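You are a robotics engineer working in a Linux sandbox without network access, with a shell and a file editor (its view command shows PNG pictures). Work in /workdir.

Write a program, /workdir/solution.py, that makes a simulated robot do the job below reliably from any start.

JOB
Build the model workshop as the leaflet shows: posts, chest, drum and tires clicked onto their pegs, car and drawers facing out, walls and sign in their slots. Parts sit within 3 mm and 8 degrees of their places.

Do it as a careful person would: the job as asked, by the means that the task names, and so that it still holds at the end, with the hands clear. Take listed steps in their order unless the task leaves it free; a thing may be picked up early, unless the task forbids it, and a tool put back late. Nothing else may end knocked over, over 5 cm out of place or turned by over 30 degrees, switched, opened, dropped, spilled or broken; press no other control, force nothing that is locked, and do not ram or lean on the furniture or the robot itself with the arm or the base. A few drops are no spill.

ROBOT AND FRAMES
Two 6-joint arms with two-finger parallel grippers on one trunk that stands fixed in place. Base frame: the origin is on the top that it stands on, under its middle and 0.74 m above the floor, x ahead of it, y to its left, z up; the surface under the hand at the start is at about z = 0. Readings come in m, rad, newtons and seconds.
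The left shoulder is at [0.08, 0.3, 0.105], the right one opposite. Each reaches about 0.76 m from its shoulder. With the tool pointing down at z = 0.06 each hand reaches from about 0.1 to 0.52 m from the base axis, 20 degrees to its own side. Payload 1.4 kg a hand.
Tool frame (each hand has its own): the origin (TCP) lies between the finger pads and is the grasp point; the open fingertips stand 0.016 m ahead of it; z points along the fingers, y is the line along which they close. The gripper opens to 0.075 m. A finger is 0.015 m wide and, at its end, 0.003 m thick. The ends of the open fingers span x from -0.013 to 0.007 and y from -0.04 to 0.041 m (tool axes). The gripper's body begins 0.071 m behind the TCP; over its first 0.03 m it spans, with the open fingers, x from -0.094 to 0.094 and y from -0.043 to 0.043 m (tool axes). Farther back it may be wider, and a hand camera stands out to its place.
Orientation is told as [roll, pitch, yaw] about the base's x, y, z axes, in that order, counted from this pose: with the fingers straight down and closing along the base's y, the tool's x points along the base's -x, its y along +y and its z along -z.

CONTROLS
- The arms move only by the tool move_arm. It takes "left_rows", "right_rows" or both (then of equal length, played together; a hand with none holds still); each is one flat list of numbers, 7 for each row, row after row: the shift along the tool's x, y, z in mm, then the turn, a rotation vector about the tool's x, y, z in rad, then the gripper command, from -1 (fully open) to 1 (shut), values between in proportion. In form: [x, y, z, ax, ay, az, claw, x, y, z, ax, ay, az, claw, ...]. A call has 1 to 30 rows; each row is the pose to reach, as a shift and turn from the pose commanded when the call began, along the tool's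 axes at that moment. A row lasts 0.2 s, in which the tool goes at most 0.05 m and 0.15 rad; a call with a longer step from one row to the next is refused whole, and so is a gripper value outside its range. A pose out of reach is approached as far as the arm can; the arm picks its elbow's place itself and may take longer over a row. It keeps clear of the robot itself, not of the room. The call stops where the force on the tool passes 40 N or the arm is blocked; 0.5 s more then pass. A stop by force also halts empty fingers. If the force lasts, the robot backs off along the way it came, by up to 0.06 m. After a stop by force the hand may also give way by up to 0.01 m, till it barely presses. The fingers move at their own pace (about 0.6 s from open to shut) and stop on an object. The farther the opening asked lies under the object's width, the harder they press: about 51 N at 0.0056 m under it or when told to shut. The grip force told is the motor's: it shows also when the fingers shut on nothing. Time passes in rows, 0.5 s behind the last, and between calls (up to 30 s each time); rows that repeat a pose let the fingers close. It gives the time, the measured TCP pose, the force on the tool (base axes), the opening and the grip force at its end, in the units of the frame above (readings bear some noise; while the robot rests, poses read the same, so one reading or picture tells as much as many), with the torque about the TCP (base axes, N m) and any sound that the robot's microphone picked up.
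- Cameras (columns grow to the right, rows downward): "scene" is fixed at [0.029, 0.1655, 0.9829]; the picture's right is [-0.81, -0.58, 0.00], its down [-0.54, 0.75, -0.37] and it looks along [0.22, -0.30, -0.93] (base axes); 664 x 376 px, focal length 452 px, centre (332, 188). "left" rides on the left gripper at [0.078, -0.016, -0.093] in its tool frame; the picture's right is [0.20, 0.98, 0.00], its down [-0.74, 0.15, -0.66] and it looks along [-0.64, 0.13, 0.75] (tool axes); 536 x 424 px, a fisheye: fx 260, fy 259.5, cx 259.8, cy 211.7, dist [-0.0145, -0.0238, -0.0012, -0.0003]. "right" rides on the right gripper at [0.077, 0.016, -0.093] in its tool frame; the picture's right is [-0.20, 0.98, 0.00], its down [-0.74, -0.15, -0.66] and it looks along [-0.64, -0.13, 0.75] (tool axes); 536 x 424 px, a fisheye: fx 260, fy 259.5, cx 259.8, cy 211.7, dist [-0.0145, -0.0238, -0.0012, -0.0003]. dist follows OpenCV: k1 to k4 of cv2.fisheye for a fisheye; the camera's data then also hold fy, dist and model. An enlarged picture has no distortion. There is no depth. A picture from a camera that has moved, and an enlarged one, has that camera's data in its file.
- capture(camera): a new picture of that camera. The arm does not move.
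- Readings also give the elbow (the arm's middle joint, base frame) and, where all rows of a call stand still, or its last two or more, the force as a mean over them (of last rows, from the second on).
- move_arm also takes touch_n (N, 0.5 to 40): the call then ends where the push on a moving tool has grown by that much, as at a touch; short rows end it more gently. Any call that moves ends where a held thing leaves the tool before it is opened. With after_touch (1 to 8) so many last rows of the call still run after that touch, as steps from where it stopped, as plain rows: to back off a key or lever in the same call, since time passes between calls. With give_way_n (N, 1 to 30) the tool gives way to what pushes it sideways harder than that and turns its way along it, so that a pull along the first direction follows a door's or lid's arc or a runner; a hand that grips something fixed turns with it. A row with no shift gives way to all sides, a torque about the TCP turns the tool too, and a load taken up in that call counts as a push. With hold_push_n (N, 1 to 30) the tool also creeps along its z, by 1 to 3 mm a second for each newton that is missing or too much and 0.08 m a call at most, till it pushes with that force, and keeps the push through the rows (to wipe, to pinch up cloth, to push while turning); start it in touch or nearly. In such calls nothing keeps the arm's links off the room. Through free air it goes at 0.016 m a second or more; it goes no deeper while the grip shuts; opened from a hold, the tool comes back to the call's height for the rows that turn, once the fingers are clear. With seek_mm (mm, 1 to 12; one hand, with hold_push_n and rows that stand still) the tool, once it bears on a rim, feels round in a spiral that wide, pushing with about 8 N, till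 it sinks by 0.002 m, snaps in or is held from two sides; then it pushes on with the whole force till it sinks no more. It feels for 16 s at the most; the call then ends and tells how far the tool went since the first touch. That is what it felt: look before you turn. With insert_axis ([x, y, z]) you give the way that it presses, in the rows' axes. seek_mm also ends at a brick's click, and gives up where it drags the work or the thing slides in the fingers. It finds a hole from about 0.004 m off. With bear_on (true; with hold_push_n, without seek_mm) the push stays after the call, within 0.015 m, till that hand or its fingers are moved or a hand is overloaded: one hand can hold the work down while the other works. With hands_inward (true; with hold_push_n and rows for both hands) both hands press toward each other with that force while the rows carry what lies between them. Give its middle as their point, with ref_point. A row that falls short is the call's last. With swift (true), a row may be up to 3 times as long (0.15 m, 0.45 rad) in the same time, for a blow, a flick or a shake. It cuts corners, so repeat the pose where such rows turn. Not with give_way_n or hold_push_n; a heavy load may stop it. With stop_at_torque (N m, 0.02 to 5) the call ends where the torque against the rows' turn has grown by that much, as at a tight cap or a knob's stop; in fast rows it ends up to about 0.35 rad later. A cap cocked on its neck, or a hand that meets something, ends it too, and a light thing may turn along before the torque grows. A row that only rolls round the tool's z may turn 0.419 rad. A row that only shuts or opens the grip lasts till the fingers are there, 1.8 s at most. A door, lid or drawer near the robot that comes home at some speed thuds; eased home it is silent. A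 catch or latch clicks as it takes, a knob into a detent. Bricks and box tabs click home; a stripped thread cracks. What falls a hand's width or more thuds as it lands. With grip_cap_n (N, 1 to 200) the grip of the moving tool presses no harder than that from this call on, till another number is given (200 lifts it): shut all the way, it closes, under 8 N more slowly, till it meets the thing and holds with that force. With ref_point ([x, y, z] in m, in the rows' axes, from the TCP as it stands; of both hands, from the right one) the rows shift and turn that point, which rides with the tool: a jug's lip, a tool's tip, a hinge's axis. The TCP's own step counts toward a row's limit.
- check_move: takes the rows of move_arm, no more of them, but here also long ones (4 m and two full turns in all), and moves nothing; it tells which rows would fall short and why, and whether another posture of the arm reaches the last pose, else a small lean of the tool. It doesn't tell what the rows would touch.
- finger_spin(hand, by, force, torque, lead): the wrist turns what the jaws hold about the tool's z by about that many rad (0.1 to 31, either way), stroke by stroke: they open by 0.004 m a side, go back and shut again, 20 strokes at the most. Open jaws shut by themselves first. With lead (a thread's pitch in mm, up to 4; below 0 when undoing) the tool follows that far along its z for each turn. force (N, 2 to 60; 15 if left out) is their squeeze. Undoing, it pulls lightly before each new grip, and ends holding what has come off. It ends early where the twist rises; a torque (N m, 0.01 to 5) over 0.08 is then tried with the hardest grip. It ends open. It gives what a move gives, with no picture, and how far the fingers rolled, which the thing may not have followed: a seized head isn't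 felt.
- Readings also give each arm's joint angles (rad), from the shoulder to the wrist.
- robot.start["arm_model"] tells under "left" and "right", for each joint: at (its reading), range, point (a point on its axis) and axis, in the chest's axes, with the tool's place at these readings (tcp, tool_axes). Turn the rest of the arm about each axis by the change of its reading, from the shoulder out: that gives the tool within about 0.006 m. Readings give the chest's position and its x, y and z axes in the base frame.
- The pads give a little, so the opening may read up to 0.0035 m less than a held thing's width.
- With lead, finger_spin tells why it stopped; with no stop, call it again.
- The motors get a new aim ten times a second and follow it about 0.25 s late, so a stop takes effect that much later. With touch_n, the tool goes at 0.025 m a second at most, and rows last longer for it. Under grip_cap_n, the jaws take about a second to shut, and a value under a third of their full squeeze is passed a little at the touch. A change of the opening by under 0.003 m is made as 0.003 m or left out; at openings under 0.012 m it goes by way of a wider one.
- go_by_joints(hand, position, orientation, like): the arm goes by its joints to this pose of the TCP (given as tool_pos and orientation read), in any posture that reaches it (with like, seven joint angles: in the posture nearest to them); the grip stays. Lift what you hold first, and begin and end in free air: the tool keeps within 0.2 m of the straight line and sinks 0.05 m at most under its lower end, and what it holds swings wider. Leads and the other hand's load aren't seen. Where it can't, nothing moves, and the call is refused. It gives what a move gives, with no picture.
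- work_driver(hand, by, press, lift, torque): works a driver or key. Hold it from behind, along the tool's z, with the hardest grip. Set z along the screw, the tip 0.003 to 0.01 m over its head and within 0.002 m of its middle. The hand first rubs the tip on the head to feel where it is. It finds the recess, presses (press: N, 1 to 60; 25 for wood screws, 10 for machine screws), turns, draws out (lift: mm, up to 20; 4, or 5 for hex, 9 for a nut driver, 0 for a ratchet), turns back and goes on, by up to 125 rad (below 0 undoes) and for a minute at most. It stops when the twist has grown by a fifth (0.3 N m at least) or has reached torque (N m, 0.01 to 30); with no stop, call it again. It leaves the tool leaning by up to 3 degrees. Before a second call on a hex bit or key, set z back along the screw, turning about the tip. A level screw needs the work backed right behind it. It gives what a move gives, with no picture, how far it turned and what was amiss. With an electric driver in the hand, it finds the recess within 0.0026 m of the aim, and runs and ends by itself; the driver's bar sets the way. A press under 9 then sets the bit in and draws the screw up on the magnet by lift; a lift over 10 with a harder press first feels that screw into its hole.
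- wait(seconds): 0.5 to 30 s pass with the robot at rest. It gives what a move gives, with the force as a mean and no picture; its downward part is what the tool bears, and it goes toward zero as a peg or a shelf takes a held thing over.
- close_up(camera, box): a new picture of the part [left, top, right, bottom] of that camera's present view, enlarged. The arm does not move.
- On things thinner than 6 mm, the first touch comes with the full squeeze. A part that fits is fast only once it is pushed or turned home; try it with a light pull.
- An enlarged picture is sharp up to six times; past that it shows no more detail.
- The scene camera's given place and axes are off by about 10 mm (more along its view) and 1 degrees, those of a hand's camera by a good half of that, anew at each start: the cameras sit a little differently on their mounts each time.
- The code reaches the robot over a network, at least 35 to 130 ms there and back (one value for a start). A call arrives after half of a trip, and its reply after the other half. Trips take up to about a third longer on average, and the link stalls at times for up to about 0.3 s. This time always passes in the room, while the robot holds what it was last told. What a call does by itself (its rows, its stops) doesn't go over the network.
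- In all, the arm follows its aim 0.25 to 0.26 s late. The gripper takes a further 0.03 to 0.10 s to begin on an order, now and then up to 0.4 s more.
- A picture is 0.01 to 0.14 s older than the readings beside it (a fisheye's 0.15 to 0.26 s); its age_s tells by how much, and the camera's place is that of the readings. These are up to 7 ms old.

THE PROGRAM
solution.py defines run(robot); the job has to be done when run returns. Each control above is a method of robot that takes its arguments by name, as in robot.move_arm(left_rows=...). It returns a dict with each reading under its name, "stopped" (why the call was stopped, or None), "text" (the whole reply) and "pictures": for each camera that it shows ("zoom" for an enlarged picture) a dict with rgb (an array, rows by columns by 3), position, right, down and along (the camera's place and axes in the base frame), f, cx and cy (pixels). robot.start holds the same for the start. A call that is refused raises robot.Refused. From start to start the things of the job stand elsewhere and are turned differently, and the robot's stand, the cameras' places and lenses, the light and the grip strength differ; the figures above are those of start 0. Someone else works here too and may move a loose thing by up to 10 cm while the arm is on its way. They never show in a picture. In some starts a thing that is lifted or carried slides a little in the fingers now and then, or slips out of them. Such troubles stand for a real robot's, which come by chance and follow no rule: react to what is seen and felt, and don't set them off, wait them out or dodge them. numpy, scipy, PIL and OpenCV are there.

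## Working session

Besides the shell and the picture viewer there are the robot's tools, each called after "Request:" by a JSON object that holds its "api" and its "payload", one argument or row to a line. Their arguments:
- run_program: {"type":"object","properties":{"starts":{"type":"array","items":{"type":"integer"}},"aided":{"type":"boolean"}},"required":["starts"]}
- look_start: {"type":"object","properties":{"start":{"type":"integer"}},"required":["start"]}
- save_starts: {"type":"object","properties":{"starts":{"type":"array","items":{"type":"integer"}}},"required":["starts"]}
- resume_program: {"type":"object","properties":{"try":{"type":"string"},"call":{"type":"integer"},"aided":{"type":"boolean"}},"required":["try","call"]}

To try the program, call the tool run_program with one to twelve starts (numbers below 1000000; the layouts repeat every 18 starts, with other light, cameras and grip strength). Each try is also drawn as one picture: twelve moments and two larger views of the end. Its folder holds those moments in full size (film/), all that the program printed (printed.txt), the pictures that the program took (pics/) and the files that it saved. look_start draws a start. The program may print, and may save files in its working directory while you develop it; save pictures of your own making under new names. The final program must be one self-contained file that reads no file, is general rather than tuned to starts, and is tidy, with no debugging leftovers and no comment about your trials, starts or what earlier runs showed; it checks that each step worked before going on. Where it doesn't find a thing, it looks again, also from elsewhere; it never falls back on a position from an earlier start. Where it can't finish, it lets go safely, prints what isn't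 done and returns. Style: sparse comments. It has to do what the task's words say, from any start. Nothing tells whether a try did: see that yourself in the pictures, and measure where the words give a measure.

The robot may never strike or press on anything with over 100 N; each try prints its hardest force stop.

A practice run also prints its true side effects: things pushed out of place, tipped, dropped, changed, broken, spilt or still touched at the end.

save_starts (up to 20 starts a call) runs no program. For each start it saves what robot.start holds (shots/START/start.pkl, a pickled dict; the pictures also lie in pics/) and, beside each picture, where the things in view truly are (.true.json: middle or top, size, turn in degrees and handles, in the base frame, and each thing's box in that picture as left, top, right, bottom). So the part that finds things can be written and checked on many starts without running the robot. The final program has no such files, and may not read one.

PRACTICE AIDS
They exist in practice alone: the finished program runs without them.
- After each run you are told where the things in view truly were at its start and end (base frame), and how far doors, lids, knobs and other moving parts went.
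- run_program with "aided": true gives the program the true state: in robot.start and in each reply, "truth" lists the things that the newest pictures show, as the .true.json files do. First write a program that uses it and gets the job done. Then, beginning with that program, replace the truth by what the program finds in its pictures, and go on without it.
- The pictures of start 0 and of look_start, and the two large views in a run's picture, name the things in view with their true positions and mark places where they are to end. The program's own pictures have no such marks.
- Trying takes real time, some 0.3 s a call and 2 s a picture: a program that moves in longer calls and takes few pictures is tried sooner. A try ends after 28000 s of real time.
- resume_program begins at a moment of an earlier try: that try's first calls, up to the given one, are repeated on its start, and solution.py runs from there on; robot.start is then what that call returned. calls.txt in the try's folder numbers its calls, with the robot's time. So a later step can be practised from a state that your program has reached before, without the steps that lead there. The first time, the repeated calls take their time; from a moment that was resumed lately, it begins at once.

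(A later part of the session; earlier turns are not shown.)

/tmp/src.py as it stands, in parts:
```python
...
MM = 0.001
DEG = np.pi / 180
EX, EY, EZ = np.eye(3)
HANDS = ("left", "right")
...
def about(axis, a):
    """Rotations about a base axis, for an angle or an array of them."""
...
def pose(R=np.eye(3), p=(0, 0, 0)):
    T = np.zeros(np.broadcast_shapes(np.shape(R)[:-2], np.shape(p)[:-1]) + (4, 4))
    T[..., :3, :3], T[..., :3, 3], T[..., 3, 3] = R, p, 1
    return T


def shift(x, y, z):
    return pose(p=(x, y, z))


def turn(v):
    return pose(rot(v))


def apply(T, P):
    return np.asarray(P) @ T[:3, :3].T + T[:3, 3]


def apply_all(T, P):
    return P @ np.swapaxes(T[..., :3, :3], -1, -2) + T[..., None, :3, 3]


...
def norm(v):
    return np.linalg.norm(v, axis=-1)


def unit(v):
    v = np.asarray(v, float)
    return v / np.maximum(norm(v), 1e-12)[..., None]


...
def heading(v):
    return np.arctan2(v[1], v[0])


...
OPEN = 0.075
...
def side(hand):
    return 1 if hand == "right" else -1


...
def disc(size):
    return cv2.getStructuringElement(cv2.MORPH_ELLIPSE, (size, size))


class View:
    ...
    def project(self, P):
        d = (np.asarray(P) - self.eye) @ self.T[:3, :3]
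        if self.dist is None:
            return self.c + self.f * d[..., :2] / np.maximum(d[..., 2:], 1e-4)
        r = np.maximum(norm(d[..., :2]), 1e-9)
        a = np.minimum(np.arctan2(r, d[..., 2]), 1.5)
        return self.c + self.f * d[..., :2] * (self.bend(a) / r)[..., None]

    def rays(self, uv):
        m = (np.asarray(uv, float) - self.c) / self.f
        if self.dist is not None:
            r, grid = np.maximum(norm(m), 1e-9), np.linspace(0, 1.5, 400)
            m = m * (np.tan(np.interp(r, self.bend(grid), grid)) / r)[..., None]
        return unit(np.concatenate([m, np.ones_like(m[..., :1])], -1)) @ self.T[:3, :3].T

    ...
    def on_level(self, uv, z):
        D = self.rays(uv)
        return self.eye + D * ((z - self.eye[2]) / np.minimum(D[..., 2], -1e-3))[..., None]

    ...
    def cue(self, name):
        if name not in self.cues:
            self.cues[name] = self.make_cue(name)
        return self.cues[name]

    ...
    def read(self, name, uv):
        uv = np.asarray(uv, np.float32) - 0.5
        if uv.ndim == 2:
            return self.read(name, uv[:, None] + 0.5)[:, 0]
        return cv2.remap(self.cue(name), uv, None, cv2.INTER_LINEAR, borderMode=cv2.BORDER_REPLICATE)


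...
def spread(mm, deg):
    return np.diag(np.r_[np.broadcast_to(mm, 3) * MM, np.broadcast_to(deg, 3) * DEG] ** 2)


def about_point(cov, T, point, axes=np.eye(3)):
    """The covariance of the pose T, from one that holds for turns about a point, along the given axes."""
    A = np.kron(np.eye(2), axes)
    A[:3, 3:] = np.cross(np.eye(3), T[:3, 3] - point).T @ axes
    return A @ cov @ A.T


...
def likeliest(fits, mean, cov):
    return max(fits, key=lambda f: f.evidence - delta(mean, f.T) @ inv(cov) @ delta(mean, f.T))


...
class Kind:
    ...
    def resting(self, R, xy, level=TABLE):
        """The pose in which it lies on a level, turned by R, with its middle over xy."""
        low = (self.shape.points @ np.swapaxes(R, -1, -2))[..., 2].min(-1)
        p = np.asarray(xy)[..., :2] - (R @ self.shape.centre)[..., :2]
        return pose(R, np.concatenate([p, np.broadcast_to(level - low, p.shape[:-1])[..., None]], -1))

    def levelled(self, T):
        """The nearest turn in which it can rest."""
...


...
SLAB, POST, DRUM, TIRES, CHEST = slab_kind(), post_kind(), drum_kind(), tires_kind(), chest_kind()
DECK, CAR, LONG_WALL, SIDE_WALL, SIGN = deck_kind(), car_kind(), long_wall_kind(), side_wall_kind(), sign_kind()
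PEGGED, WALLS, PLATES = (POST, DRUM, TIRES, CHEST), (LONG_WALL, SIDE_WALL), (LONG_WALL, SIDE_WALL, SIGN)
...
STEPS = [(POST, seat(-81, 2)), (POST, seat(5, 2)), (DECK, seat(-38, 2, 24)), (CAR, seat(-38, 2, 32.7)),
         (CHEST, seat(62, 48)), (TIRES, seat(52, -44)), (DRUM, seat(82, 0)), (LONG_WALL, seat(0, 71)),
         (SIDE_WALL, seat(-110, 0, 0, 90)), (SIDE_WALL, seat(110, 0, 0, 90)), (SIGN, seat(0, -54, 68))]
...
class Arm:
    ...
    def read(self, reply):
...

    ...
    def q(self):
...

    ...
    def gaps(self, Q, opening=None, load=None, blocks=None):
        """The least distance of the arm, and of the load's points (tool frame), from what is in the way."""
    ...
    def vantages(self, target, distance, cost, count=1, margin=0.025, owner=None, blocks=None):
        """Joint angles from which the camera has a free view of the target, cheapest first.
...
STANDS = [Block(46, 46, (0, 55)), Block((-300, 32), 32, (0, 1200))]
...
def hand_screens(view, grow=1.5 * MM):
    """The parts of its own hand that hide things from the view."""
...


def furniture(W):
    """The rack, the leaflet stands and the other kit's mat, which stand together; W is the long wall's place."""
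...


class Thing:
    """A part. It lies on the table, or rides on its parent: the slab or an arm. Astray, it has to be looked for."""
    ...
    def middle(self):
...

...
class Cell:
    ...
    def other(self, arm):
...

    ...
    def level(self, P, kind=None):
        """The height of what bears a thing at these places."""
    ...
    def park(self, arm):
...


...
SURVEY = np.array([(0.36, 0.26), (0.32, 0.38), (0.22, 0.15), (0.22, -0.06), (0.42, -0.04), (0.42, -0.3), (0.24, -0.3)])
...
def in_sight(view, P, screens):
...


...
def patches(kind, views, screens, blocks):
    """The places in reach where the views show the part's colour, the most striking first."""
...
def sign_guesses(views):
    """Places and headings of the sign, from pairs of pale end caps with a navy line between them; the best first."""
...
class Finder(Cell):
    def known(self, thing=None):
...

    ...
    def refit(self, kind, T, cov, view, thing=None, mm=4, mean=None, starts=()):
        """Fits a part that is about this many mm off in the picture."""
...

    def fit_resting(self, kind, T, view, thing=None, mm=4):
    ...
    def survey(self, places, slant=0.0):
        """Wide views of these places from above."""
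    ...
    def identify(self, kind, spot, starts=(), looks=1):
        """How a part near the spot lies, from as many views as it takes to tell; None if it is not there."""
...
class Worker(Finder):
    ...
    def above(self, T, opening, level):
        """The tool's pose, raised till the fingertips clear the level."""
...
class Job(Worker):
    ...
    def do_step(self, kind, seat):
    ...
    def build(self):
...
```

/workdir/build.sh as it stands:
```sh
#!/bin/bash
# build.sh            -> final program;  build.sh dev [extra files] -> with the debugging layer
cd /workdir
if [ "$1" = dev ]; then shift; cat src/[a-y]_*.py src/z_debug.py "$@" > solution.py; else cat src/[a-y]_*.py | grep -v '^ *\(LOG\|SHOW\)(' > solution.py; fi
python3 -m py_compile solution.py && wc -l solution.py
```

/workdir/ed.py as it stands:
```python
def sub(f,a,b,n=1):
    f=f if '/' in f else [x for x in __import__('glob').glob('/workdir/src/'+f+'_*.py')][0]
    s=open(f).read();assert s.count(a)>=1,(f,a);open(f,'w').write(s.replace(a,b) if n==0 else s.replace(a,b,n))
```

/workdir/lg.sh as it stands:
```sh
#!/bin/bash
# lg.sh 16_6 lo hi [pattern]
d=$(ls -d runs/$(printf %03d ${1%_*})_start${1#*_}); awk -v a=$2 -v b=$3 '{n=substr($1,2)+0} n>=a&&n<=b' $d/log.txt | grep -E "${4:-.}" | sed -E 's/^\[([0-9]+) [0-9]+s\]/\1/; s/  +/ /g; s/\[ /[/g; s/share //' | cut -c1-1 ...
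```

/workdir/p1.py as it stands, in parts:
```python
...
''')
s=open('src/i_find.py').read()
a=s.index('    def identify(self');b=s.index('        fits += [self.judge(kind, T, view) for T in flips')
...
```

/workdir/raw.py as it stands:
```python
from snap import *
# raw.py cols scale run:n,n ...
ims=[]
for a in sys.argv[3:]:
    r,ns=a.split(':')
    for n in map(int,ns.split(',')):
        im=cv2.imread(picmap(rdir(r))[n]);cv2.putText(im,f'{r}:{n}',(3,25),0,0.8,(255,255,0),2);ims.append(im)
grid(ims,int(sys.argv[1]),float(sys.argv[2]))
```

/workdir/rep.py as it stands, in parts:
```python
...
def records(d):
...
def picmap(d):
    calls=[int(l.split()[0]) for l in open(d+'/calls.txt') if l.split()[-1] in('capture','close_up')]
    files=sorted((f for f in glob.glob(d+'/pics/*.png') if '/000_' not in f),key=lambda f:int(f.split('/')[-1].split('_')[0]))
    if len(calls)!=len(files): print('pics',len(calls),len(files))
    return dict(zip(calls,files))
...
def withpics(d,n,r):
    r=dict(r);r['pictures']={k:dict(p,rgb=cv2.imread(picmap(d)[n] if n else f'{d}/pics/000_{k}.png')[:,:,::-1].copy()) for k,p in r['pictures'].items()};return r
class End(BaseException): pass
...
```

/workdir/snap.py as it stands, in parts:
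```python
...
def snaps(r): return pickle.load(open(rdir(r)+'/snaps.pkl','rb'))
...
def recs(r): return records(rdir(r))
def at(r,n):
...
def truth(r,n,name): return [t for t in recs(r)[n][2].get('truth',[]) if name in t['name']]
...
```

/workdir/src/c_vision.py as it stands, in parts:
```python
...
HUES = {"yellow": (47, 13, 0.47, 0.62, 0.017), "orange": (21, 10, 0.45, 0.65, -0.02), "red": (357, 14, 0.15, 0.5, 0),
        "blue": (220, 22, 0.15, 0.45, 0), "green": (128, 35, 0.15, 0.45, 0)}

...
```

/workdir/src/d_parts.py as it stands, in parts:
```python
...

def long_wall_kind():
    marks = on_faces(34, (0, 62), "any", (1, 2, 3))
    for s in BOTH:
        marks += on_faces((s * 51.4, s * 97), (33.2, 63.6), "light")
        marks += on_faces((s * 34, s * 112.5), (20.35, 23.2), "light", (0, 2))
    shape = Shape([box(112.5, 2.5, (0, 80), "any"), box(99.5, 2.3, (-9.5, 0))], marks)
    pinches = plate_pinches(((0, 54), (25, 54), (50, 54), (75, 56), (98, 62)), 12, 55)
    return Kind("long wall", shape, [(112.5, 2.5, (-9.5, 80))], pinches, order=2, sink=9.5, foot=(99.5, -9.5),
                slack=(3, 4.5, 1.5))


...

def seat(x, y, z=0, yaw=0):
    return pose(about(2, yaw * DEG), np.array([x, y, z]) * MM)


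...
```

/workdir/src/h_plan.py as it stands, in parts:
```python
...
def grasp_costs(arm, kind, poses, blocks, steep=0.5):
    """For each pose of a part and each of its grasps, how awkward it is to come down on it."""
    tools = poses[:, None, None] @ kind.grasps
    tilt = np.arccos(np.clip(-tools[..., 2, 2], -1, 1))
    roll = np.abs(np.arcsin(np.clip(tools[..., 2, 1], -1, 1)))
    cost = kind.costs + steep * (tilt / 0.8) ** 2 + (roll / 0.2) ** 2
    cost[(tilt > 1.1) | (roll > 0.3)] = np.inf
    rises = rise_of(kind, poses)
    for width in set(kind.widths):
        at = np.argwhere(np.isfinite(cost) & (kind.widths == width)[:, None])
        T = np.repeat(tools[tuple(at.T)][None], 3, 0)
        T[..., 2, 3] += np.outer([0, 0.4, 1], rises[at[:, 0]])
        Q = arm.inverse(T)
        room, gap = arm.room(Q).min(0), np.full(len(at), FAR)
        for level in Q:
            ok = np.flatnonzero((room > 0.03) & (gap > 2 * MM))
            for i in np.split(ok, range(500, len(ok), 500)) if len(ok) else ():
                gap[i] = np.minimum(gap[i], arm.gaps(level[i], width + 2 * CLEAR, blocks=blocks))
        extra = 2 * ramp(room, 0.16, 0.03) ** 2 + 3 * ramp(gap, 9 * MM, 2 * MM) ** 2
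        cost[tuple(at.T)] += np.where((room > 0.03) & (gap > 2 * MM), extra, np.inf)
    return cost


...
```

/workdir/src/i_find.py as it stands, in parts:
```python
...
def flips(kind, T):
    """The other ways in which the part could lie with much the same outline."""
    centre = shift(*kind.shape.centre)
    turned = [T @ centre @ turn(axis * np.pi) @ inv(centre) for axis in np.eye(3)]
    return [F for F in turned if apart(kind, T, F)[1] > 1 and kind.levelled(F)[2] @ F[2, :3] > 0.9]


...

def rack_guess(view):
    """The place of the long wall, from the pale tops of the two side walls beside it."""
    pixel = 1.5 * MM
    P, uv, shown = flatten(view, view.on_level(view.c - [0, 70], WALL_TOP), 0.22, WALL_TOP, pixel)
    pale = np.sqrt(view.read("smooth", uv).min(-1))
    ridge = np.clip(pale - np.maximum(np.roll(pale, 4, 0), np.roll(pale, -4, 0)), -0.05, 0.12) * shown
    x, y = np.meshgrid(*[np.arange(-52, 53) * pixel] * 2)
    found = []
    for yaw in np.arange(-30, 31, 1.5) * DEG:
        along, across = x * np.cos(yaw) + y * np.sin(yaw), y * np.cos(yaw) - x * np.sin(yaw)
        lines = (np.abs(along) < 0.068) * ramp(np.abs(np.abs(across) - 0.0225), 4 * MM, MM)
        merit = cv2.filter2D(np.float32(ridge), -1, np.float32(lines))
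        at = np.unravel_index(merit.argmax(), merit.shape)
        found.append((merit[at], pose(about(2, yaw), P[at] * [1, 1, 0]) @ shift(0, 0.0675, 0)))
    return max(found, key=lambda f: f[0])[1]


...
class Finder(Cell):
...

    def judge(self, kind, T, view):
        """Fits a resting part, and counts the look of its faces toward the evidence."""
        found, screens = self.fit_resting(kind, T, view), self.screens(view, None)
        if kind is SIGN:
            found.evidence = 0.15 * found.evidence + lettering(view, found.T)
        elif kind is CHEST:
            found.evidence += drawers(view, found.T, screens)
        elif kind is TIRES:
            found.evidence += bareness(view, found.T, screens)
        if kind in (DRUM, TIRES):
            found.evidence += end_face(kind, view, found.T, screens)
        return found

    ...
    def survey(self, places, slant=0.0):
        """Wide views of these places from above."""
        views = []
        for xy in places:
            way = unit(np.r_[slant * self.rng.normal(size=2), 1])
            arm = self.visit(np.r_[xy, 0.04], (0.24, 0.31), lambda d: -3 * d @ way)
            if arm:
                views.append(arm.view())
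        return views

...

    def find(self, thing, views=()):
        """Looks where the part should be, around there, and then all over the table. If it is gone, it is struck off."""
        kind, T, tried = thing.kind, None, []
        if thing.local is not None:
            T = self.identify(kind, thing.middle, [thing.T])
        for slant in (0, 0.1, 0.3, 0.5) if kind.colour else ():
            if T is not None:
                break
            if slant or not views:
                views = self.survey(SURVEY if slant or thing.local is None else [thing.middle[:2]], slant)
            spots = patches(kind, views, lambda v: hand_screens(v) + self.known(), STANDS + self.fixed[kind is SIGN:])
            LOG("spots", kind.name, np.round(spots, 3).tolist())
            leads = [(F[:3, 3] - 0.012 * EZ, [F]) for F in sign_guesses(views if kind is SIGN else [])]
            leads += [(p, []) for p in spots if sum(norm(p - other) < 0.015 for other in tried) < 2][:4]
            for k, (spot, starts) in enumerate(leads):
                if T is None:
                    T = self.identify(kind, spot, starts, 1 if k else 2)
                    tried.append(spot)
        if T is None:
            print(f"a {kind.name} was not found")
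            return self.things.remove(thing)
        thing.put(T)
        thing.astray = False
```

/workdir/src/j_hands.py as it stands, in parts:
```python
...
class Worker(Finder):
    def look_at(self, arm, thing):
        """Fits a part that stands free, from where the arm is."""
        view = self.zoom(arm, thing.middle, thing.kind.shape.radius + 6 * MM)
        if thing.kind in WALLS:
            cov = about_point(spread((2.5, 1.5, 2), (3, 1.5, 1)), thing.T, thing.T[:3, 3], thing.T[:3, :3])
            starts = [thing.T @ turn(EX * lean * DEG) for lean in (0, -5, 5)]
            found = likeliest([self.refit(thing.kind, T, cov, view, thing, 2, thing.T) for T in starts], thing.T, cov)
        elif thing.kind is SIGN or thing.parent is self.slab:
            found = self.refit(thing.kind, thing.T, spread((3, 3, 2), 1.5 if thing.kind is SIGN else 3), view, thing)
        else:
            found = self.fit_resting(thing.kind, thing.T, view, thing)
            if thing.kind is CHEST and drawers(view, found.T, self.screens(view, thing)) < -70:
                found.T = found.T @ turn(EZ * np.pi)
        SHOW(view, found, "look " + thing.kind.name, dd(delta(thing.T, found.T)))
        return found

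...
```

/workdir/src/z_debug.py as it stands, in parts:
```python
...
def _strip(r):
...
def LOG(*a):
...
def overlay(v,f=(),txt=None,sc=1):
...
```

```bash
cd /workdir && ./py - <<'E'
from ed import sub
sub('c','''"blue": (220, 22, 0.15, 0.45, 0), "green": (128, 35, 0.15, 0.45, 0)}''','''"blue": (220, 22, 0.15, 0.45, 0), "green": (128, 35, 0.15, 0.45, 0), "brick": (8, 12, 0.2, 0.38, 0)}''')
sub('d','''def long_wall_kind():''','''def brickwork(half, heights, *openings):
    """Points on a wall's bricks; the openings are spans of |x| and z."""
    grid = itertools.product(np.linspace(4 - half, half - 4, half // 5), np.linspace(*heights, 13)[1::2])
    return np.array([(x, 0, z) for x, z in grid if not any(a < abs(x) < b and c < z < d for a, b, c, d in openings)]) * MM


def long_wall_kind():''')
sub('d','''

def seat(x, y''','''BRICKS = {LONG_WALL: brickwork(112, (23, 80), (-1, 34, 0, 62), (51, 97, 33, 64)),
          SIDE_WALL: brickwork(68, (20, 68), (-1, 27, 28, 54))}


def seat(x, y''')
sub('i','''kind.levelled(F)[2] @ F[2, :3] > 0.9]''','''kind.levelled(F)[2] @ F[2, :3] > steady - 0.1]''')
sub('i','''    centre = shift(*kind.shape.centre)
''','''    centre, steady = shift(*kind.shape.centre), kind.levelled(T)[2] @ T[2, :3]
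''')
sub('i','''def rack_guess(view):''','''def wall_guesses(kind, views, screens, level):
    """Poses, upright, leaning or flat, in which a wall covers the bricks that are not another's; the best first."""
    rng, centre, covers, seeds = np.random.default_rng(0), shift(*kind.shape.centre), [], [np.zeros((0, 3))]
    for view in views:
        uv = np.stack(np.meshgrid(*[np.arange(1.5, n, 3) for n in view.size]), -1)
        flat = uv.reshape(-1, 2)
        free = in_sight(view, view.eye + view.rays(flat), [(s, T, 3 * grow) for s, T, grow in screens(view)])
        cover = np.float32((view.read("brick", uv) - 0.35) * free.reshape(uv.shape[:2]))
        covers.append(np.pad(cv2.GaussianBlur(cover, (0, 0), 0.8), 1))
        seeds.append(view.on_level(uv[cv2.erode(cover, disc(3)) > 0.3], 0.05))

    def merit(T):
        P, total = apply_all(T, BRICKS[kind]), 0
        for view, cover in zip(views, covers):
            u, v = np.clip(np.int32(view.project(P) / 3 + 1), 0, np.array(cover.shape[::-1]) - 1).T
            total += cover[v, u].mean(0) * np.abs((unit(view.eye - P.mean(1)) * T[:, :3, 1]).sum(1))
        return total

    seeds, n = np.vstack(seeds), 12000
    if not len(seeds):
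        return []
    P = rng.choice(seeds, n) + rng.normal(size=(n, 3)) * 0.03
    T = kind.resting(about(2, rng.uniform(0, np.pi, n)) @ about(0, rng.uniform(-1.7, 1.7, n)), P, level(P))
    T = T[np.argsort(-merit(T))[:60]]
    for step in np.geomspace(1, 0.15, 14):
        d = rng.normal(size=(6, len(T), 24)) * step * (np.arange(24) > 0)
        R = about(0, 0.3 * d[0]) @ about(1, 0.06 * d[1]) @ about(2, 0.1 * d[2])
        tried = T[:, None] @ centre @ pose(R, 0.012 * np.moveaxis(d[3:], 0, -1)) @ inv(centre)
        T = tried[np.arange(len(T)), merit(tried.reshape(-1, 4, 4)).reshape(len(T), -1).argmax(1)]
    merits, kept = merit(T), []
    LOG("bricks", np.sort(merits)[::-10])
    for k in np.argsort(-merits):
        if merits[k] > max(0.7 * merits.max(), 0.03) and all(norm(T[k, :3, 3] - other[:3, 3]) > 0.012 for other in kept):
            kept.append(T[k])
    return kept[:4]


def rack_guess(view):''')
sub('i','''    def judge(self, kind, T, view):
        """Fits a resting part, and counts the look of its faces toward the evidence."""
        found, screens = self.fit_resting(kind, T, view), self.screens(view, None)
''','''    def fit_wall(self, kind, T, view, thing=None, mm=4):
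        cov = about_point(spread((2.5, 1.5, 2), (3, 1.5, 1)), T, T[:3, 3], T[:3, :3]) * (mm / 2) ** 2
        return likeliest([self.refit(kind, T @ turn(EX * lean * DEG), cov, view, thing, mm, T) for lean in (0, -5, 5)], T, cov)

    def judge(self, kind, T, view):
        """Fits a resting part, and counts the look of its faces toward the evidence."""
        found, screens = (self.fit_wall if kind in WALLS else self.fit_resting)(kind, T, view), self.screens(view, None)
''')
sub('j','''            cov = about_point(spread((2.5, 1.5, 2), (3, 1.5, 1)), thing.T, thing.T[:3, 3], thing.T[:3, :3])
            starts = [thing.T @ turn(EX * lean * DEG) for lean in (0, -5, 5)]
            found = likeliest([self.refit(thing.kind, T, cov, view, thing, 2, thing.T) for T in starts], thing.T, cov)
''','''            found = self.fit_wall(thing.kind, thing.T, view, thing, 2)
''')
sub('i','''    def find(self, thing, views=()):
        """Looks where the part should be, around there, and then all over the table. If it is gone, it is struck off."""
        kind, T, tried = thing.kind, None, []
        if thing.local is not None:
            T = self.identify(kind, thing.middle, [thing.T])
        for slant in (0, 0.1, 0.3, 0.5) if kind.colour else ():
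            if T is not None:
                break
            if slant or not views:
                views = self.survey(SURVEY if slant or thing.local is None else [thing.middle[:2]], slant)
            spots = patches(kind, views, lambda v: hand_screens(v) + self.known(), STANDS + self.fixed[kind is SIGN:])
            LOG("spots", kind.name, np.round(spots, 3).tolist())
            leads = [(F[:3, 3] - 0.012 * EZ, [F]) for F in sign_guesses(views if kind is SIGN else [])]
            leads += [(p, []) for p in spots if sum(norm(p - other) < 0.015 for other in tried) < 2][:4]
            for k, (spot, starts) in enumerate(leads):
''','''    def leads(self, kind, views, tried):
        """The spots at which the views suggest looking for a part, each with the poses that it may have there."""
        if kind in WALLS:
            walls = [(t.kind.shape, t.T, MM) for t in self.things if t.kind in WALLS and not t.astray]
            starts = wall_guesses(kind, views, lambda v: hand_screens(v) + walls, self.level)
            return [(apply(T, kind.shape.centre), starts) for T in starts[:1]]
        spots = patches(kind, views, lambda v: hand_screens(v) + self.known(), STANDS + self.fixed[kind is SIGN:])
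        LOG("spots", kind.name, np.round(spots, 3).tolist())
        signs = [(T[:3, 3] - 0.012 * EZ, [T]) for T in sign_guesses(views if kind is SIGN else [])]
        return signs + [(p, []) for p in spots if sum(norm(p - other) < 0.015 for other in tried) < 2][:4]

    def find(self, thing, views=()):
        """Looks where the part should be, around there, and then all over the table. If it is gone, it is struck off."""
        kind, T, tried = thing.kind, None, []
        if thing.local is not None and (views or kind not in WALLS):
            T = self.identify(kind, thing.middle, [thing.T])
        for slant in (0, 0.1, 0.3, 0.5):
            if T is not None:
                break
            if kind in WALLS and slant < 0.2 and thing.local is not None:
                views = self.survey([thing.middle[:2]] * 5, 0.8 - slant)
            elif slant or not views:
                views = self.survey(SURVEY if slant or thing.local is None else [thing.middle[:2]], slant)
            for k, (spot, starts) in enumerate(self.leads(kind, views, tried)):
''')
sub('i','''        """Wide views of these places from above."""
        views = []
        for xy in places:
            way = unit(np.r_[slant * self.rng.normal(size=2), 1])
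''','''        """Wide views of these places from above, each aslant from another side."""
        views, first = [], self.rng.uniform(0, 2 * np.pi)
        for k, xy in enumerate(places):
            way = about(2, first + 0.4 * np.pi * k) @ unit(EZ + 1.25 * slant * EX)
''')
sub('h','cost[(tilt > 1.1) | (roll > 0.3)] = np.inf','cost[(tilt > 1.1) | (roll > (1 if kind in PLATES else 0.3))] = np.inf')
E
cat > res.py <<'E'
# res.py 20_53 631 [extra code] : dev build that restores the job's state of that picture
import sys,pickle,base64,os
from snap import snaps
s=snaps(sys.argv[1])[int(sys.argv[2])]
open('/tmp/resume.py','w').write(f'''
import base64 as _b
_S=_pk.loads(_b.b64decode({base64.b64encode(pickle.dumps(s))!r}))
def _restore(job):
    s=_S;K={{k.name:k for k in (SLAB,POST,DRUM,TIRES,CHEST,DECK,CAR,LONG_WALL,SIDE_WALL,SIGN)}}
    for a,x in zip(job.arms,s['arms']): a.__dict__.update({{k:v for k,v in x.items() if k not in('reading','width')}})
    job.rack=s['rack'];job.fixed=furniture(job.rack);job.slab=Thing(SLAB,s['slab'],False)
    for name,local,parent,astray,seat in s['things']:
        t=job.slab if name=='slab' else Thing(K[name],local,astray);t.seat=None if seat is None else next(x for k,x in STEPS if np.allclose(x,seat,atol=2e-3))
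        if parent: t.parent=job.slab if parent=='slab' else job.arms[HANDS.index(parent)]
        if parent in HANDS: t.parent.held=t
        job.things.append(t)
    _after(job)
    return True
def _after(job): pass
Job.take_stock=_restore
''')
os.system('./build.sh dev /tmp/resume.py '+' '.join(sys.argv[3:]))
E
cat > exp/longonly.py <<'E'
def _build(s): s.do_step(LONG_WALL,STEPS[7][1])
Job.build=_build
E
./py res.py 20_53 631 exp/longonly.py
```

```text
2693 solution.py
```

Request:
{"api": "resume_program", "payload": {
  "try": "020_start53",
  "call": 631,
  "aided": true
}}

```text
start 53: the program ran to its end; ended at 945 s after 1 calls; force stops 0; side effects: none; picture: runs/022_start53/film.png
truly, at the start (base frame, m): workshop floor slab middle [0.297, 0.073, 0.013], turned -179.0 degrees; long brick wall middle [0.334, 0.324, 0.051], turned 4.0 degrees; notched brick wall middle [0.337, 0.279, 0.051], turned 4.0 degrees; notched brick wall middle [0.341, 0.234, 0.051], turned 4.0 degrees; workshop sign middle [0.344, 0.189, 0.021], turned 4.0 degrees; lift deck middle [0.327, -0.183, 0.009], turned -96.0 degrees; show coupe middle [0.394, -0.328, 0.015], turned 54.0 degrees; lift post middle [0.241, -0.062, 0.009], turned -135.0 degrees; lift post middle [0.292, -0.094, 0.009], turned 15.0 degrees; tool chest middle [0.473, 0.023, 0.01], turned 107.0 degrees; oil drum middle [0.231, -0.215, 0.01], turned 176.0 degrees; tire stack middle [0.464, -0.19, 0.013], turned -160.0 degrees; dashboard middle [0.336, 0.431, 0.017], turned -86.0 degrees; push bar middle [0.42, 0.452, 0.01], turned -86.0 degrees; flat box leaflet middle [0.572, 0.383, 0.133], turned 94.0 degrees; windshield middle [0.242, 0.42, 0.015], turned -86.0 degrees
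truly, at the end (base frame, m): workshop floor slab middle [0.297, 0.073, 0.013], turned -179.0 degrees; long brick wall middle [0.335, 0.28, 0.06], turned 4.0 degrees; notched brick wall middle [0.338, 0.275, 0.051], turned 4.0 degrees; notched brick wall middle [0.341, 0.234, 0.051], turned 4.0 degrees; workshop sign middle [0.344, 0.189, 0.021], turned 4.0 degrees; lift deck middle [0.335, 0.072, 0.049], turned 1.0 degrees; show coupe middle [0.335, 0.071, 0.065], turned 90.0 degrees; lift post middle [0.292, 0.071, 0.04], turned 158.0 degrees; tool chest middle [0.236, 0.025, 0.032], turned -179.0 degrees; oil drum middle [0.215, 0.072, 0.029], turned 170.0 degrees; tire stack middle [0.245, 0.117, 0.029], turned -143.0 degrees; windshield middle [0.242, 0.42, 0.015], turned -86.0 degrees; dashboard middle [0.336, 0.431, 0.017], turned -86.0 degrees; push bar middle [0.42, 0.452, 0.01], turned -86.0 degrees; flat box leaflet middle [0.572, 0.383, 0.133], turned 94.0 degrees; open cab middle [0.236, 0.509, 0.019], turned -86.0 degrees
Traceback (most recent call last):
  File "solution.py", line 2659, in run
    try: _run(robot)
         ~~~~^^^^^^^
  File "solution.py", line 2593, in run
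    job = Job(robot)
  File "solution.py", line 1281, in __init__
    self.arms = [Arm(self, hand) for hand in HANDS]
                 ~~~^^^^^^^^^^^^
  File "solution.py", line 908, in __init__
    picture = self.robot.start["pictures"][hand]
              ~~~~~~~~~~~~~~~~~~~~~~~~~~~~^^^^^^
KeyError: 'left'
```

```bash
cd /workdir && ./py - <<'E'
from ed import sub
sub('/workdir/res.py','Job.take_stock=_restore\n','''Job.take_stock=_restore
_run0=_run
def _run(robot):
    P={{h:robot.capture(camera=h)['pictures'][h] for h in HANDS}};robot.start=dict(robot.last,pictures=P);robot._all[0]=('start',{{}},_strip(robot.start));_run0(robot)
''')
sub('/workdir/rep.py',"picmap(d)[n] if n else f'{d}/pics/000_{k}.png'","picmap(d)[n] if n else f'/workdir/start0/pics/000_{k}.png' if not glob.glob(f'{d}/pics/000_{k}.png') else f'{d}/pics/000_{k}.png'")
E
./py res.py 20_53 631 exp/longonly.py
```

```text
2696 solution.py
```

Request:
{"api": "resume_program", "payload": {
  "try": "020_start53",
  "call": 631,
  "aided": true
}}

```text
start 53: the program ran to its end; ended at 945 s after 3 calls; force stops 0; side effects: none; picture: runs/023_start53/film.png
truly, at the start (base frame, m): workshop floor slab middle [0.297, 0.073, 0.013], turned -179.0 degrees; long brick wall middle [0.334, 0.324, 0.051], turned 4.0 degrees; notched brick wall middle [0.337, 0.279, 0.051], turned 4.0 degrees; notched brick wall middle [0.341, 0.234, 0.051], turned 4.0 degrees; workshop sign middle [0.344, 0.189, 0.021], turned 4.0 degrees; lift deck middle [0.327, -0.183, 0.009], turned -96.0 degrees; show coupe middle [0.394, -0.328, 0.015], turned 54.0 degrees; lift post middle [0.241, -0.062, 0.009], turned -135.0 degrees; lift post middle [0.292, -0.094, 0.009], turned 15.0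 degrees; tool chest middle [0.473, 0.023, 0.01], turned 107.0 degrees; oil drum middle [0.231, -0.215, 0.01], turned 176.0 degrees; tire stack middle [0.464, -0.19, 0.013], turned -160.0 degrees; dashboard middle [0.336, 0.431, 0.017], turned -86.0 degrees; push bar middle [0.42, 0.452, 0.01], turned -86.0 degrees; flat box leaflet middle [0.572, 0.383, 0.133], turned 94.0 degrees; windshield middle [0.242, 0.42, 0.015], turned -86.0 degrees
truly, at the end (base frame, m): workshop floor slab middle [0.297, 0.073, 0.013], turned -179.0 degrees; long brick wall middle [0.335, 0.28, 0.06], turned 4.0 degrees; notched brick wall middle [0.338, 0.275, 0.051], turned 4.0 degrees; notched brick wall middle [0.341, 0.234, 0.051], turned 4.0 degrees; workshop sign middle [0.344, 0.189, 0.021], turned 4.0 degrees; lift deck middle [0.335, 0.072, 0.049], turned 1.0 degrees; show coupe middle [0.335, 0.071, 0.065], turned 90.0 degrees; lift post middle [0.378, 0.072, 0.04], turned -49.0 degrees; lift post middle [0.292, 0.071, 0.04], turned 158.0 degrees; tool chest middle [0.236, 0.025, 0.032], turned -179.0 degrees; oil drum middle [0.215, 0.072, 0.029], turned 170.0 degrees; tire stack middle [0.245, 0.117, 0.029], turned -143.0 degrees; windshield middle [0.242, 0.42, 0.015], turned -86.0 degrees; dashboard middle [0.336, 0.431, 0.017], turned -86.0 degrees; push bar middle [0.42, 0.452, 0.01], turned -86.0 degrees; flat box leaflet middle [0.572, 0.383, 0.133], turned 94.0 degrees
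                                                                                                         ~~~~~^^^^^^^
  File "solution.py", line 2593, in run
    job = Job(robot)
  File "solution.py", line 1281, in __init__
    self.arms = [Arm(self, hand) for hand in HANDS]
                 ~~~^^^^^^^^^^^^
  File "solution.py", line 907, in __init__
    self.read(self.robot.start)
    ~~~~~~~~~^^^^^^^^^^^^^^^^^^
  File "solution.py", line 913, in read
    roll, pitch, yaw = reply[self.hand + "_orientation"]
                       ~~~~~^^^^^^^^^^^^^^^^^^^^^^^^^^^^
KeyError: 'left_orientation'
```

```bash
cd /workdir && sed -i 's/robot.start=dict(robot.last,pictures=P)/robot.start=dict(robot.wait(seconds=0.5),pictures=P)/' res.py && ./py res.py 20_53 631 exp/longonly.py
```

```text
2696 solution.py
```

Request:
{"api": "resume_program", "payload": {
  "try": "020_start53",
  "call": 631,
  "aided": true
}}

```text
start 53: the program ran to its end; ended at 1074 s after 67 calls; force stops 0; side effects: none; picture: runs/024_start53/film.png
truly, at the start (base frame, m): workshop floor slab middle [0.297, 0.073, 0.013], turned -179.0 degrees; long brick wall middle [0.334, 0.324, 0.051], turned 4.0 degrees; notched brick wall middle [0.337, 0.279, 0.051], turned 4.0 degrees; notched brick wall middle [0.341, 0.234, 0.051], turned 4.0 degrees; workshop sign middle [0.344, 0.189, 0.021], turned 4.0 degrees; lift deck middle [0.327, -0.183, 0.009], turned -96.0 degrees; show coupe middle [0.394, -0.328, 0.015], turned 54.0 degrees; lift post middle [0.241, -0.062, 0.009], turned -135.0 degrees; lift post middle [0.292, -0.094, 0.009], turned 15.0 degrees; tool chest middle [0.473, 0.023, 0.01], turned 107.0 degrees; oil drum middle [0.231, -0.215, 0.01],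 turned 176.0 degrees; tire stack middle [0.464, -0.19, 0.013], turned -160.0 degrees; dashboard middle [0.336, 0.431, 0.017], turned -86.0 degrees; push bar middle [0.42, 0.452, 0.01], turned -86.0 degrees; flat box leaflet middle [0.572, 0.383, 0.133], turned 94.0 degrees; windshield middle [0.242, 0.42, 0.015], turned -86.0 degrees
truly, at the end (base frame, m): workshop floor slab middle [0.297, 0.073, 0.013], turned -179.0 degrees; long brick wall middle [0.337, 0.281, 0.06], turned 4.0 degrees; notched brick wall middle [0.338, 0.275, 0.051], turned 4.0 degrees; notched brick wall middle [0.341, 0.234, 0.051], turned 4.0 degrees; workshop sign middle [0.344, 0.189, 0.021], turned 4.0 degrees; lift deck middle [0.335, 0.072, 0.049], turned 1.0 degrees; show coupe middle [0.335, 0.071, 0.065], turned 90.0 degrees; lift post middle [0.378, 0.072, 0.04], turned -49.0 degrees; lift post middle [0.292, 0.071, 0.04], turned 158.0 degrees; tool chest middle [0.236, 0.025, 0.032], turned -179.0 degrees; oil drum middle [0.215, 0.072, 0.029], turned 170.0 degrees; tire stack middle [0.245, 0.117, 0.029], turned -143.0 degrees; windshield middle [0.242, 0.42, 0.015], turned -86.0 degrees; open cab middle [0.236, 0.509, 0.019], turned -86.0 degrees; dashboard middle [0.336, 0.431, 0.017], turned -86.0 degrees; pickup bed middle [0.33, 0.516, 0.014], turned -86.0 degrees
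a long wall was not found
not done: long wall, side wall, side wall, sign
```

```bash
cd /workdir && ./lg.sh 24_53 0 99 | head -30; ./py raw.py 3 0.65 24_53:5,7,9,11,13,15
```

```text
14 bricks [0.211 0.184 0.142 0.068 0.041 0.012]
25 bricks [0.074 0.033 0.027 0.023 0.016 -0. ]
27 none long wall 0.00 n 0 [0.29 0.575 0.017]
29 none long wall 0.00 n 0 [0.29 0.575 0.017]
44 bricks [0.124 0.082 0.074 0.064 0.039 0. ]
46 none long wall 0.00 n 0 [0.503 -0.708 -0.019]
49 none long wall 0.00 n 0 [0.503 -0.708 -0.019]
65 bricks [0.118 0.065 0.062 0.06 0.057 0.048]
66 ==== stuck long wall
66 real 203
pics 260 32Traceback (most recent call last):
  File "/workdir/raw.py", line 7, in <module>
    im=cv2.imread(picmap(rdir(r))[n]);cv2.putText(im,f'{r}:{n}',(3,25),0,0.8,(255,255,0),2);ims.append(im)
                  ~~~~~~~~~~~~~~~^^^
KeyError: 15
```

View /workdir/v/a.png

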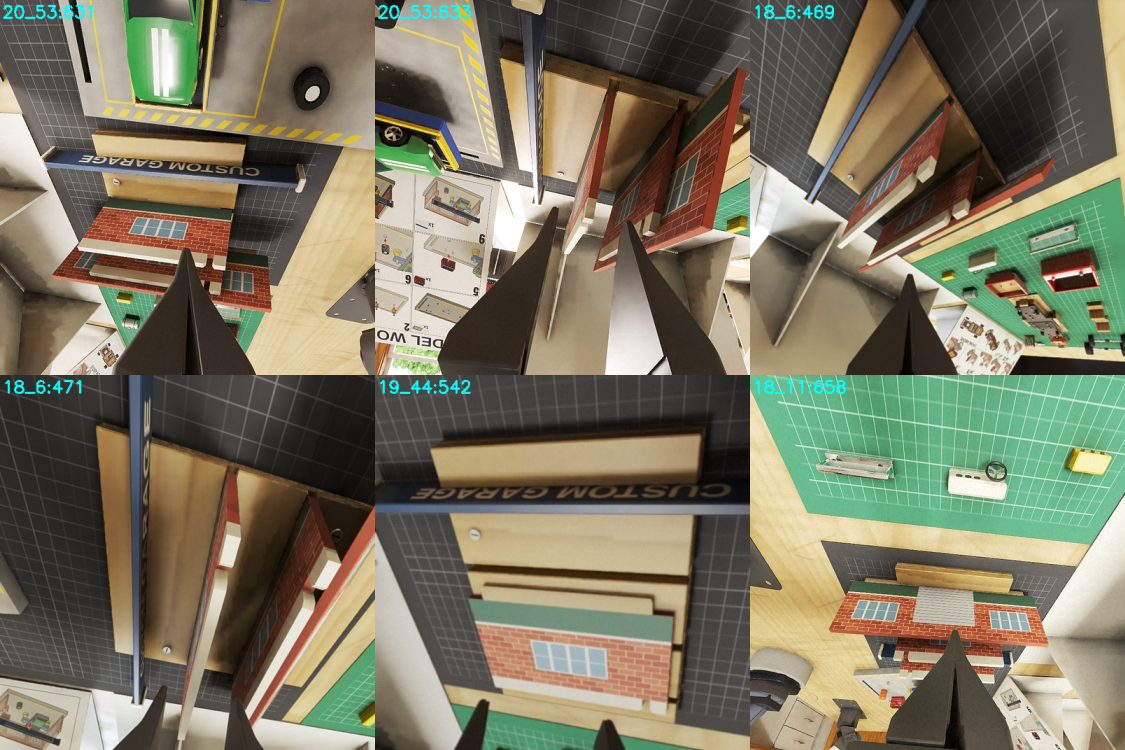

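```bash
cd /workdir && ./py - <<'E'
from ed import sub
sub('/workdir/rep.py',"calls=[int(l.split()[0]) for l in open(d+'/calls.txt') if l.split()[-1] in('capture','close_up')]","calls=[k for k,r in enumerate(records(d)) if r[0] in('capture','close_up')]")
E
cat > t78.py <<'E'
from snap import *
r=sys.argv[1];lo,hi=int(sys.argv[2]),int(sys.argv[3]);kind=SIDE_WALL if len(sys.argv)>4 else LONG_WALL
ns=[n for n in snaps(r) if lo<=n<=hi and recs(r)[n][0]=='capture'];V=[at(r,n)[1] for n in ns];job=at(r,ns[-1])[0]
t=time.time();L=job.leads(kind,V,[]);print(ns,time.time()-t)
for T in (L[0][1] if L else []): print(apply(T,kind.shape.centre),round(heading(T[:,0])/DEG),round(np.arcsin(T[2,1])/DEG),round(np.arcsin(T[2,0])/DEG))
print([(t['centre'],t['yaw'],t['tilt']) for t in truth(r,ns[0],'long brick' if kind is LONG_WALL else 'notched')])
ims=[]
for v in V:
    im=overlay(v,[]);im[v.cue('brick')>0.5]=(255,0,255)
    if L:
        for u in v.project(apply(L[0][1][0],BRICKS[kind])): cv2.circle(im,(int(u[0]),int(u[1])),1,(0,255,0),-1)
    ims.append(im)
grid(ims[:6],3,0.7)
E
./py t78.py 24_53 3 14
```

```text
pics 31 32
[5, 7, 9, 11, 14] 1.3681318759918213
[0.074 0.585 0.028] 50 30 -7
[0.084 0.567 0.035] 54 23 -9
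[0.106 0.535 0.018] 57 -32 -8
[0.101 0.544 0.014] 58 -30 -6
[([0.337, 0.281, 0.06], 4.0, 8)]
```

```bash
cd /workdir && ls runs/024_start53/pics | head -6; ./py - <<'E'
from ed import sub
sub('/workdir/rep.py',"    if len(calls)!=len(files): print","    if len(calls)==len(files)+1: files=glob.glob(d+'/pics/000_*.png')[:1]+files\n    if len(calls)!=len(files): print")
E
./py t78.py 24_53 3 14
```

```text
684_zoom.json
684_zoom.png
685_left.json
685_left.png
686_right.json
686_right.png
pics 31 32
[5, 7, 9, 11, 14] 1.379349708557129
[0.074 0.585 0.028] 50 30 -7
[0.084 0.567 0.035] 54 23 -9
[0.106 0.535 0.018] 57 -32 -8
[0.101 0.544 0.014] 58 -30 -6
[([0.337, 0.281, 0.06], 4.0, 8)]
```

View /workdir/v/a.png

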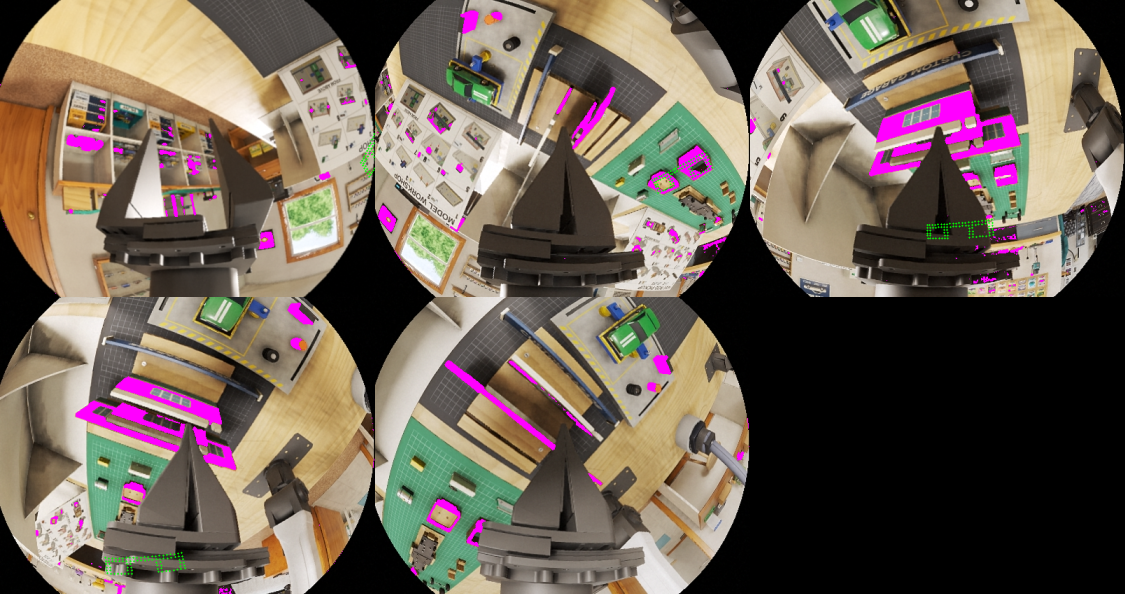

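```bash
cd /workdir && ./py - <<'E'
from ed import sub
sub('/workdir/rep.py',"    if len(calls)==len(files)+1: files=glob.glob(d+'/pics/000_*.png')[:1]+files\n","    files=files[-len(calls):]\n")
E
./py t78.py 24_53 3 14; ./py t78.py 24_53 15 25
```

```text
[5, 7, 9, 11, 14] 1.4443013668060303
[ 0.249  0.457 -0.002] 88 -79 11
[0.252 0.447 0.008] 90 -79 9
[0.217 0.453 0.001] 89 77 10
[ 0.249  0.472 -0.014] 88 -75 10
[([0.337, 0.281, 0.06], 4.0, 8)]
[17, 19, 21, 23, 25] 1.4024908542633057
[0.29  0.575 0.017] 36 40 -8
[ 0.296  0.544 -0.005] 35 19 -9
[([0.337, 0.281, 0.06], 4.0, 8)]
```

```bash
cd /workdir && ./py - <<'E'
import re
s=open('src/i_find.py').read()
a=s.index('def wall_guesses');b=s.index('def rack_guess')
s=s[:a]+'''def wall_guesses(kind, views, screens, level, last, reach):
    """Poses around the last known one, upright, leaning or flat, that cover the bricks which are not another wall's."""
    rng, centre, covers, n = np.random.default_rng(0), shift(*kind.shape.centre), [], 30000
    for view in views:
        uv = np.stack(np.meshgrid(*[np.arange(1.5, size, 3) for size in view.size]), -1)
        free = in_sight(view, view.eye + view.rays(uv.reshape(-1, 2)), screens(view)).reshape(uv.shape[:2])
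        covers.append(np.pad(cv2.GaussianBlur((view.read("brick", uv) - 0.35) * free, (0, 0), 0.8), 1))

    def merit(T, stride=1):
        P, total = apply_all(T, BRICKS[kind][::stride]), np.zeros(len(T))
        for view, cover in zip(views, covers):
            u, v = np.clip(np.int32(view.project(P) / 3 + 1), 0, np.array(cover.shape[::-1]) - 1).T
            sight = view.eye - P.mean(1)
            total += cover[v, u].mean(0) * np.abs((sight * T[:, :3, 1]).sum(1)) * 0.06 / norm(sight) ** 3
        return total

    d = rng.normal(size=(3, n)) * rng.uniform(0.1, 1, n)
    P, R = last[:3, 3] + reach * d.T, about(2, heading(last[:, 0]) + 6 * reach * d[2])
    T = kind.resting(R @ about(0, rng.uniform(-1.7, 1.7, n)), P, level(P) - rng.uniform(0, 0.01, n))
    T = T[np.argsort(-merit(T, 2))[:60]]
    for step in np.geomspace(0.8, 0.1, 14):
        d = rng.normal(size=(6, len(T), 24)) * step * (np.arange(24) > 0)
        R = about(0, 0.3 * d[0]) @ about(1, 0.03 * d[1]) @ about(2, 0.1 * d[2])
        tried = T[:, None] @ centre @ pose(R, 0.012 * np.moveaxis(d[3:], 0, -1)) @ inv(centre)
        T = tried[np.arange(len(T)), merit(tried.reshape(-1, 4, 4)).reshape(len(T), -1).argmax(1)]
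    merits, kept = merit(T), []
    LOG("bricks", np.sort(merits)[::-10])
    for k in np.argsort(-merits):
        if merits[k] > max(0.7 * merits.max(), 0.03) and all(norm(T[k, :3, 3] - other[:3, 3]) > 8 * MM for other in kept):
            kept.append(T[k])
    return kept[:4]


'''+s[b:]
s=s.replace('''    def leads(self, kind, views, tried):
        """The spots at which the views suggest looking for a part, each with the poses that it may have there."""
''','''    def leads(self, thing, views, tried):
        """The spots at which the views suggest looking for a part, each with the poses that it may have there."""
        kind = thing.kind
''').replace('''            starts = wall_guesses(kind, views, lambda v: hand_screens(v) + walls, self.level)
''','''            last = self.rack if thing.local is None else thing.T
            starts = wall_guesses(kind, views, lambda v: hand_screens(v, 4 * MM) + walls, self.level, last, 0.08 + 0.06 * len(tried))
''').replace("self.leads(kind, views","self.leads(thing, views").replace("walls = [(t.kind.shape, t.T, MM) for","walls = [(t.kind.shape, t.T, 2 * MM) for")
open('src/i_find.py','w').write(s)
E
sed -i 's/L=job.leads(kind,V,\[\])/dev.LOG=print;L=job.leads([t for t in job.things if t.astray][0],V,[])/' t78.py; ./py t78.py 24_53 15 25;./py t78.py 24_53 3 14
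```

```text
bricks [0.267 0.257 0.254 0.25  0.246 0.243]
[17, 19, 21, 23, 25] 1.6482622623443604
[0.338 0.277 0.064] -175 -5 0
[0.339 0.281 0.059] -176 -11 1
[([0.337, 0.281, 0.06], 4.0, 8)]
bricks [0.316 0.31  0.307 0.304 0.3   0.293]
[5, 7, 9, 11, 14] 1.6275570392608643
[0.336 0.277 0.064] -176 -5 0
[0.334 0.28  0.063] -176 -11 1
[([0.337, 0.281, 0.06], 4.0, 8)]
```

View /workdir/v/a.png

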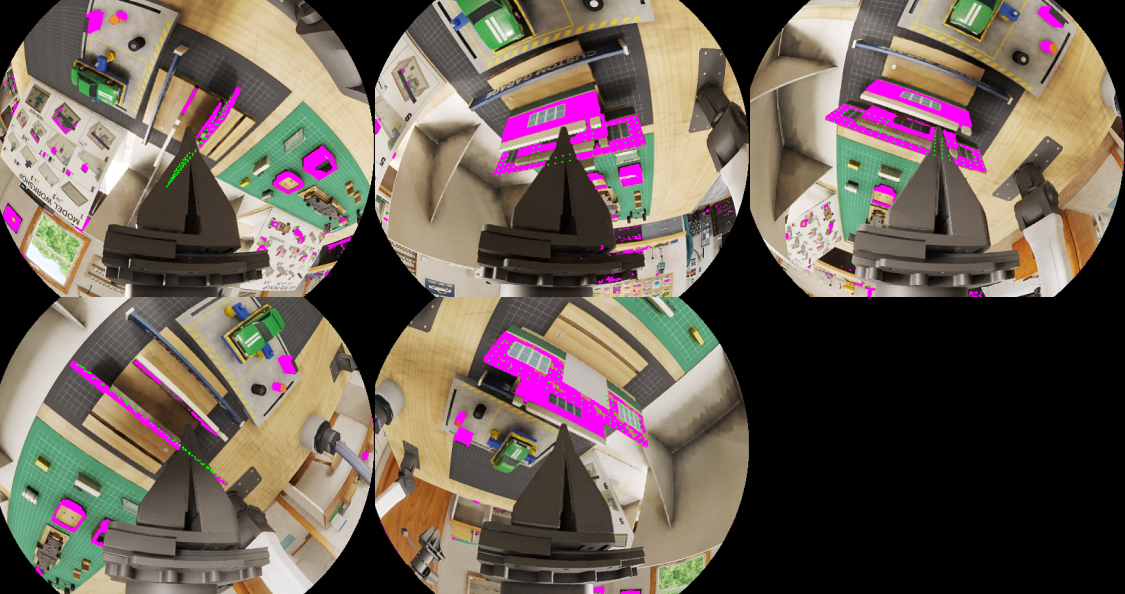

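```bash
cd /workdir && ./py - <<'E'
from ed import sub
sub('i','''            self.park(self.other(arm))
            Q = arm.vantages(target''','''            self.park(self.other(arm))
            if not arm.held and arm.gaps(arm.q[None], OPEN)[0] > 0.012:
                arm.opening = OPEN
            Q = arm.vantages(target''')
E
./py res.py 20_53 631 exp/longonly.py
```

```text
2696 solution.py
```

Request:
{"api": "resume_program", "payload": {
  "try": "020_start53",
  "call": 631,
  "aided": true
}}

```text
start 53: the program ran to its end; ended at 1077 s after 86 calls; force stops 0; side effects: none; picture: runs/025_start53/film.png
truly, at the start (base frame, m): workshop floor slab middle [0.297, 0.073, 0.013], turned -179.0 degrees; long brick wall middle [0.334, 0.324, 0.051], turned 4.0 degrees; notched brick wall middle [0.337, 0.279, 0.051], turned 4.0 degrees; notched brick wall middle [0.341, 0.234, 0.051], turned 4.0 degrees; workshop sign middle [0.344, 0.189, 0.021], turned 4.0 degrees; lift deck middle [0.327, -0.183, 0.009], turned -96.0 degrees; show coupe middle [0.394, -0.328, 0.015], turned 54.0 degrees; lift post middle [0.241, -0.062, 0.009], turned -135.0 degrees; lift post middle [0.292, -0.094, 0.009], turned 15.0 degrees; tool chest middle [0.473, 0.023, 0.01], turned 107.0 degrees; oil drum middle [0.231, -0.215, 0.01], turned 176.0 degrees; tire stack middle [0.464, -0.19, 0.013], turned -160.0 degrees; dashboard middle [0.336, 0.431, 0.017], turned -86.0 degrees; push bar middle [0.42, 0.452, 0.01], turned -86.0 degrees; flat box leaflet middle [0.572, 0.383, 0.133], turned 94.0 degrees; windshield middle [0.242, 0.42, 0.015], turned -86.0 degrees
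truly, at the end (base frame, m): workshop floor slab middle [0.297, 0.073, 0.013], turned -179.0 degrees; long brick wall middle [0.298, 0.003, 0.053], turned 1.0 degrees; notched brick wall middle [0.337, 0.282, 0.051], turned 4.0 degrees; notched brick wall middle [0.341, 0.23, 0.051], turned 4.0 degrees; workshop sign middle [0.344, 0.189, 0.021], turned 4.0 degrees; lift deck middle [0.335, 0.072, 0.049], turned 1.0 degrees; show coupe middle [0.335, 0.071, 0.065], turned 90.0 degrees; lift post middle [0.378, 0.072, 0.04], turned -49.0 degrees; lift post middle [0.292, 0.071, 0.04], turned 158.0 degrees; tool chest middle [0.236, 0.025, 0.032], turned -179.0 degrees; oil drum middle [0.215, 0.072, 0.029], turned 170.0 degrees; tire stack middle [0.245, 0.117, 0.029], turned -143.0 degrees; windshield middle [0.242, 0.42, 0.015], turned -86.0 degrees; open cab middle [0.236, 0.509, 0.019], turned -86.0 degrees; dashboard middle [0.336, 0.431, 0.017], turned -86.0 degrees; pickup bed middle [0.33, 0.516, 0.014], turned -86.0 degrees
the grip on the long wall is amiss
not done: side wall, side wall, sign
```

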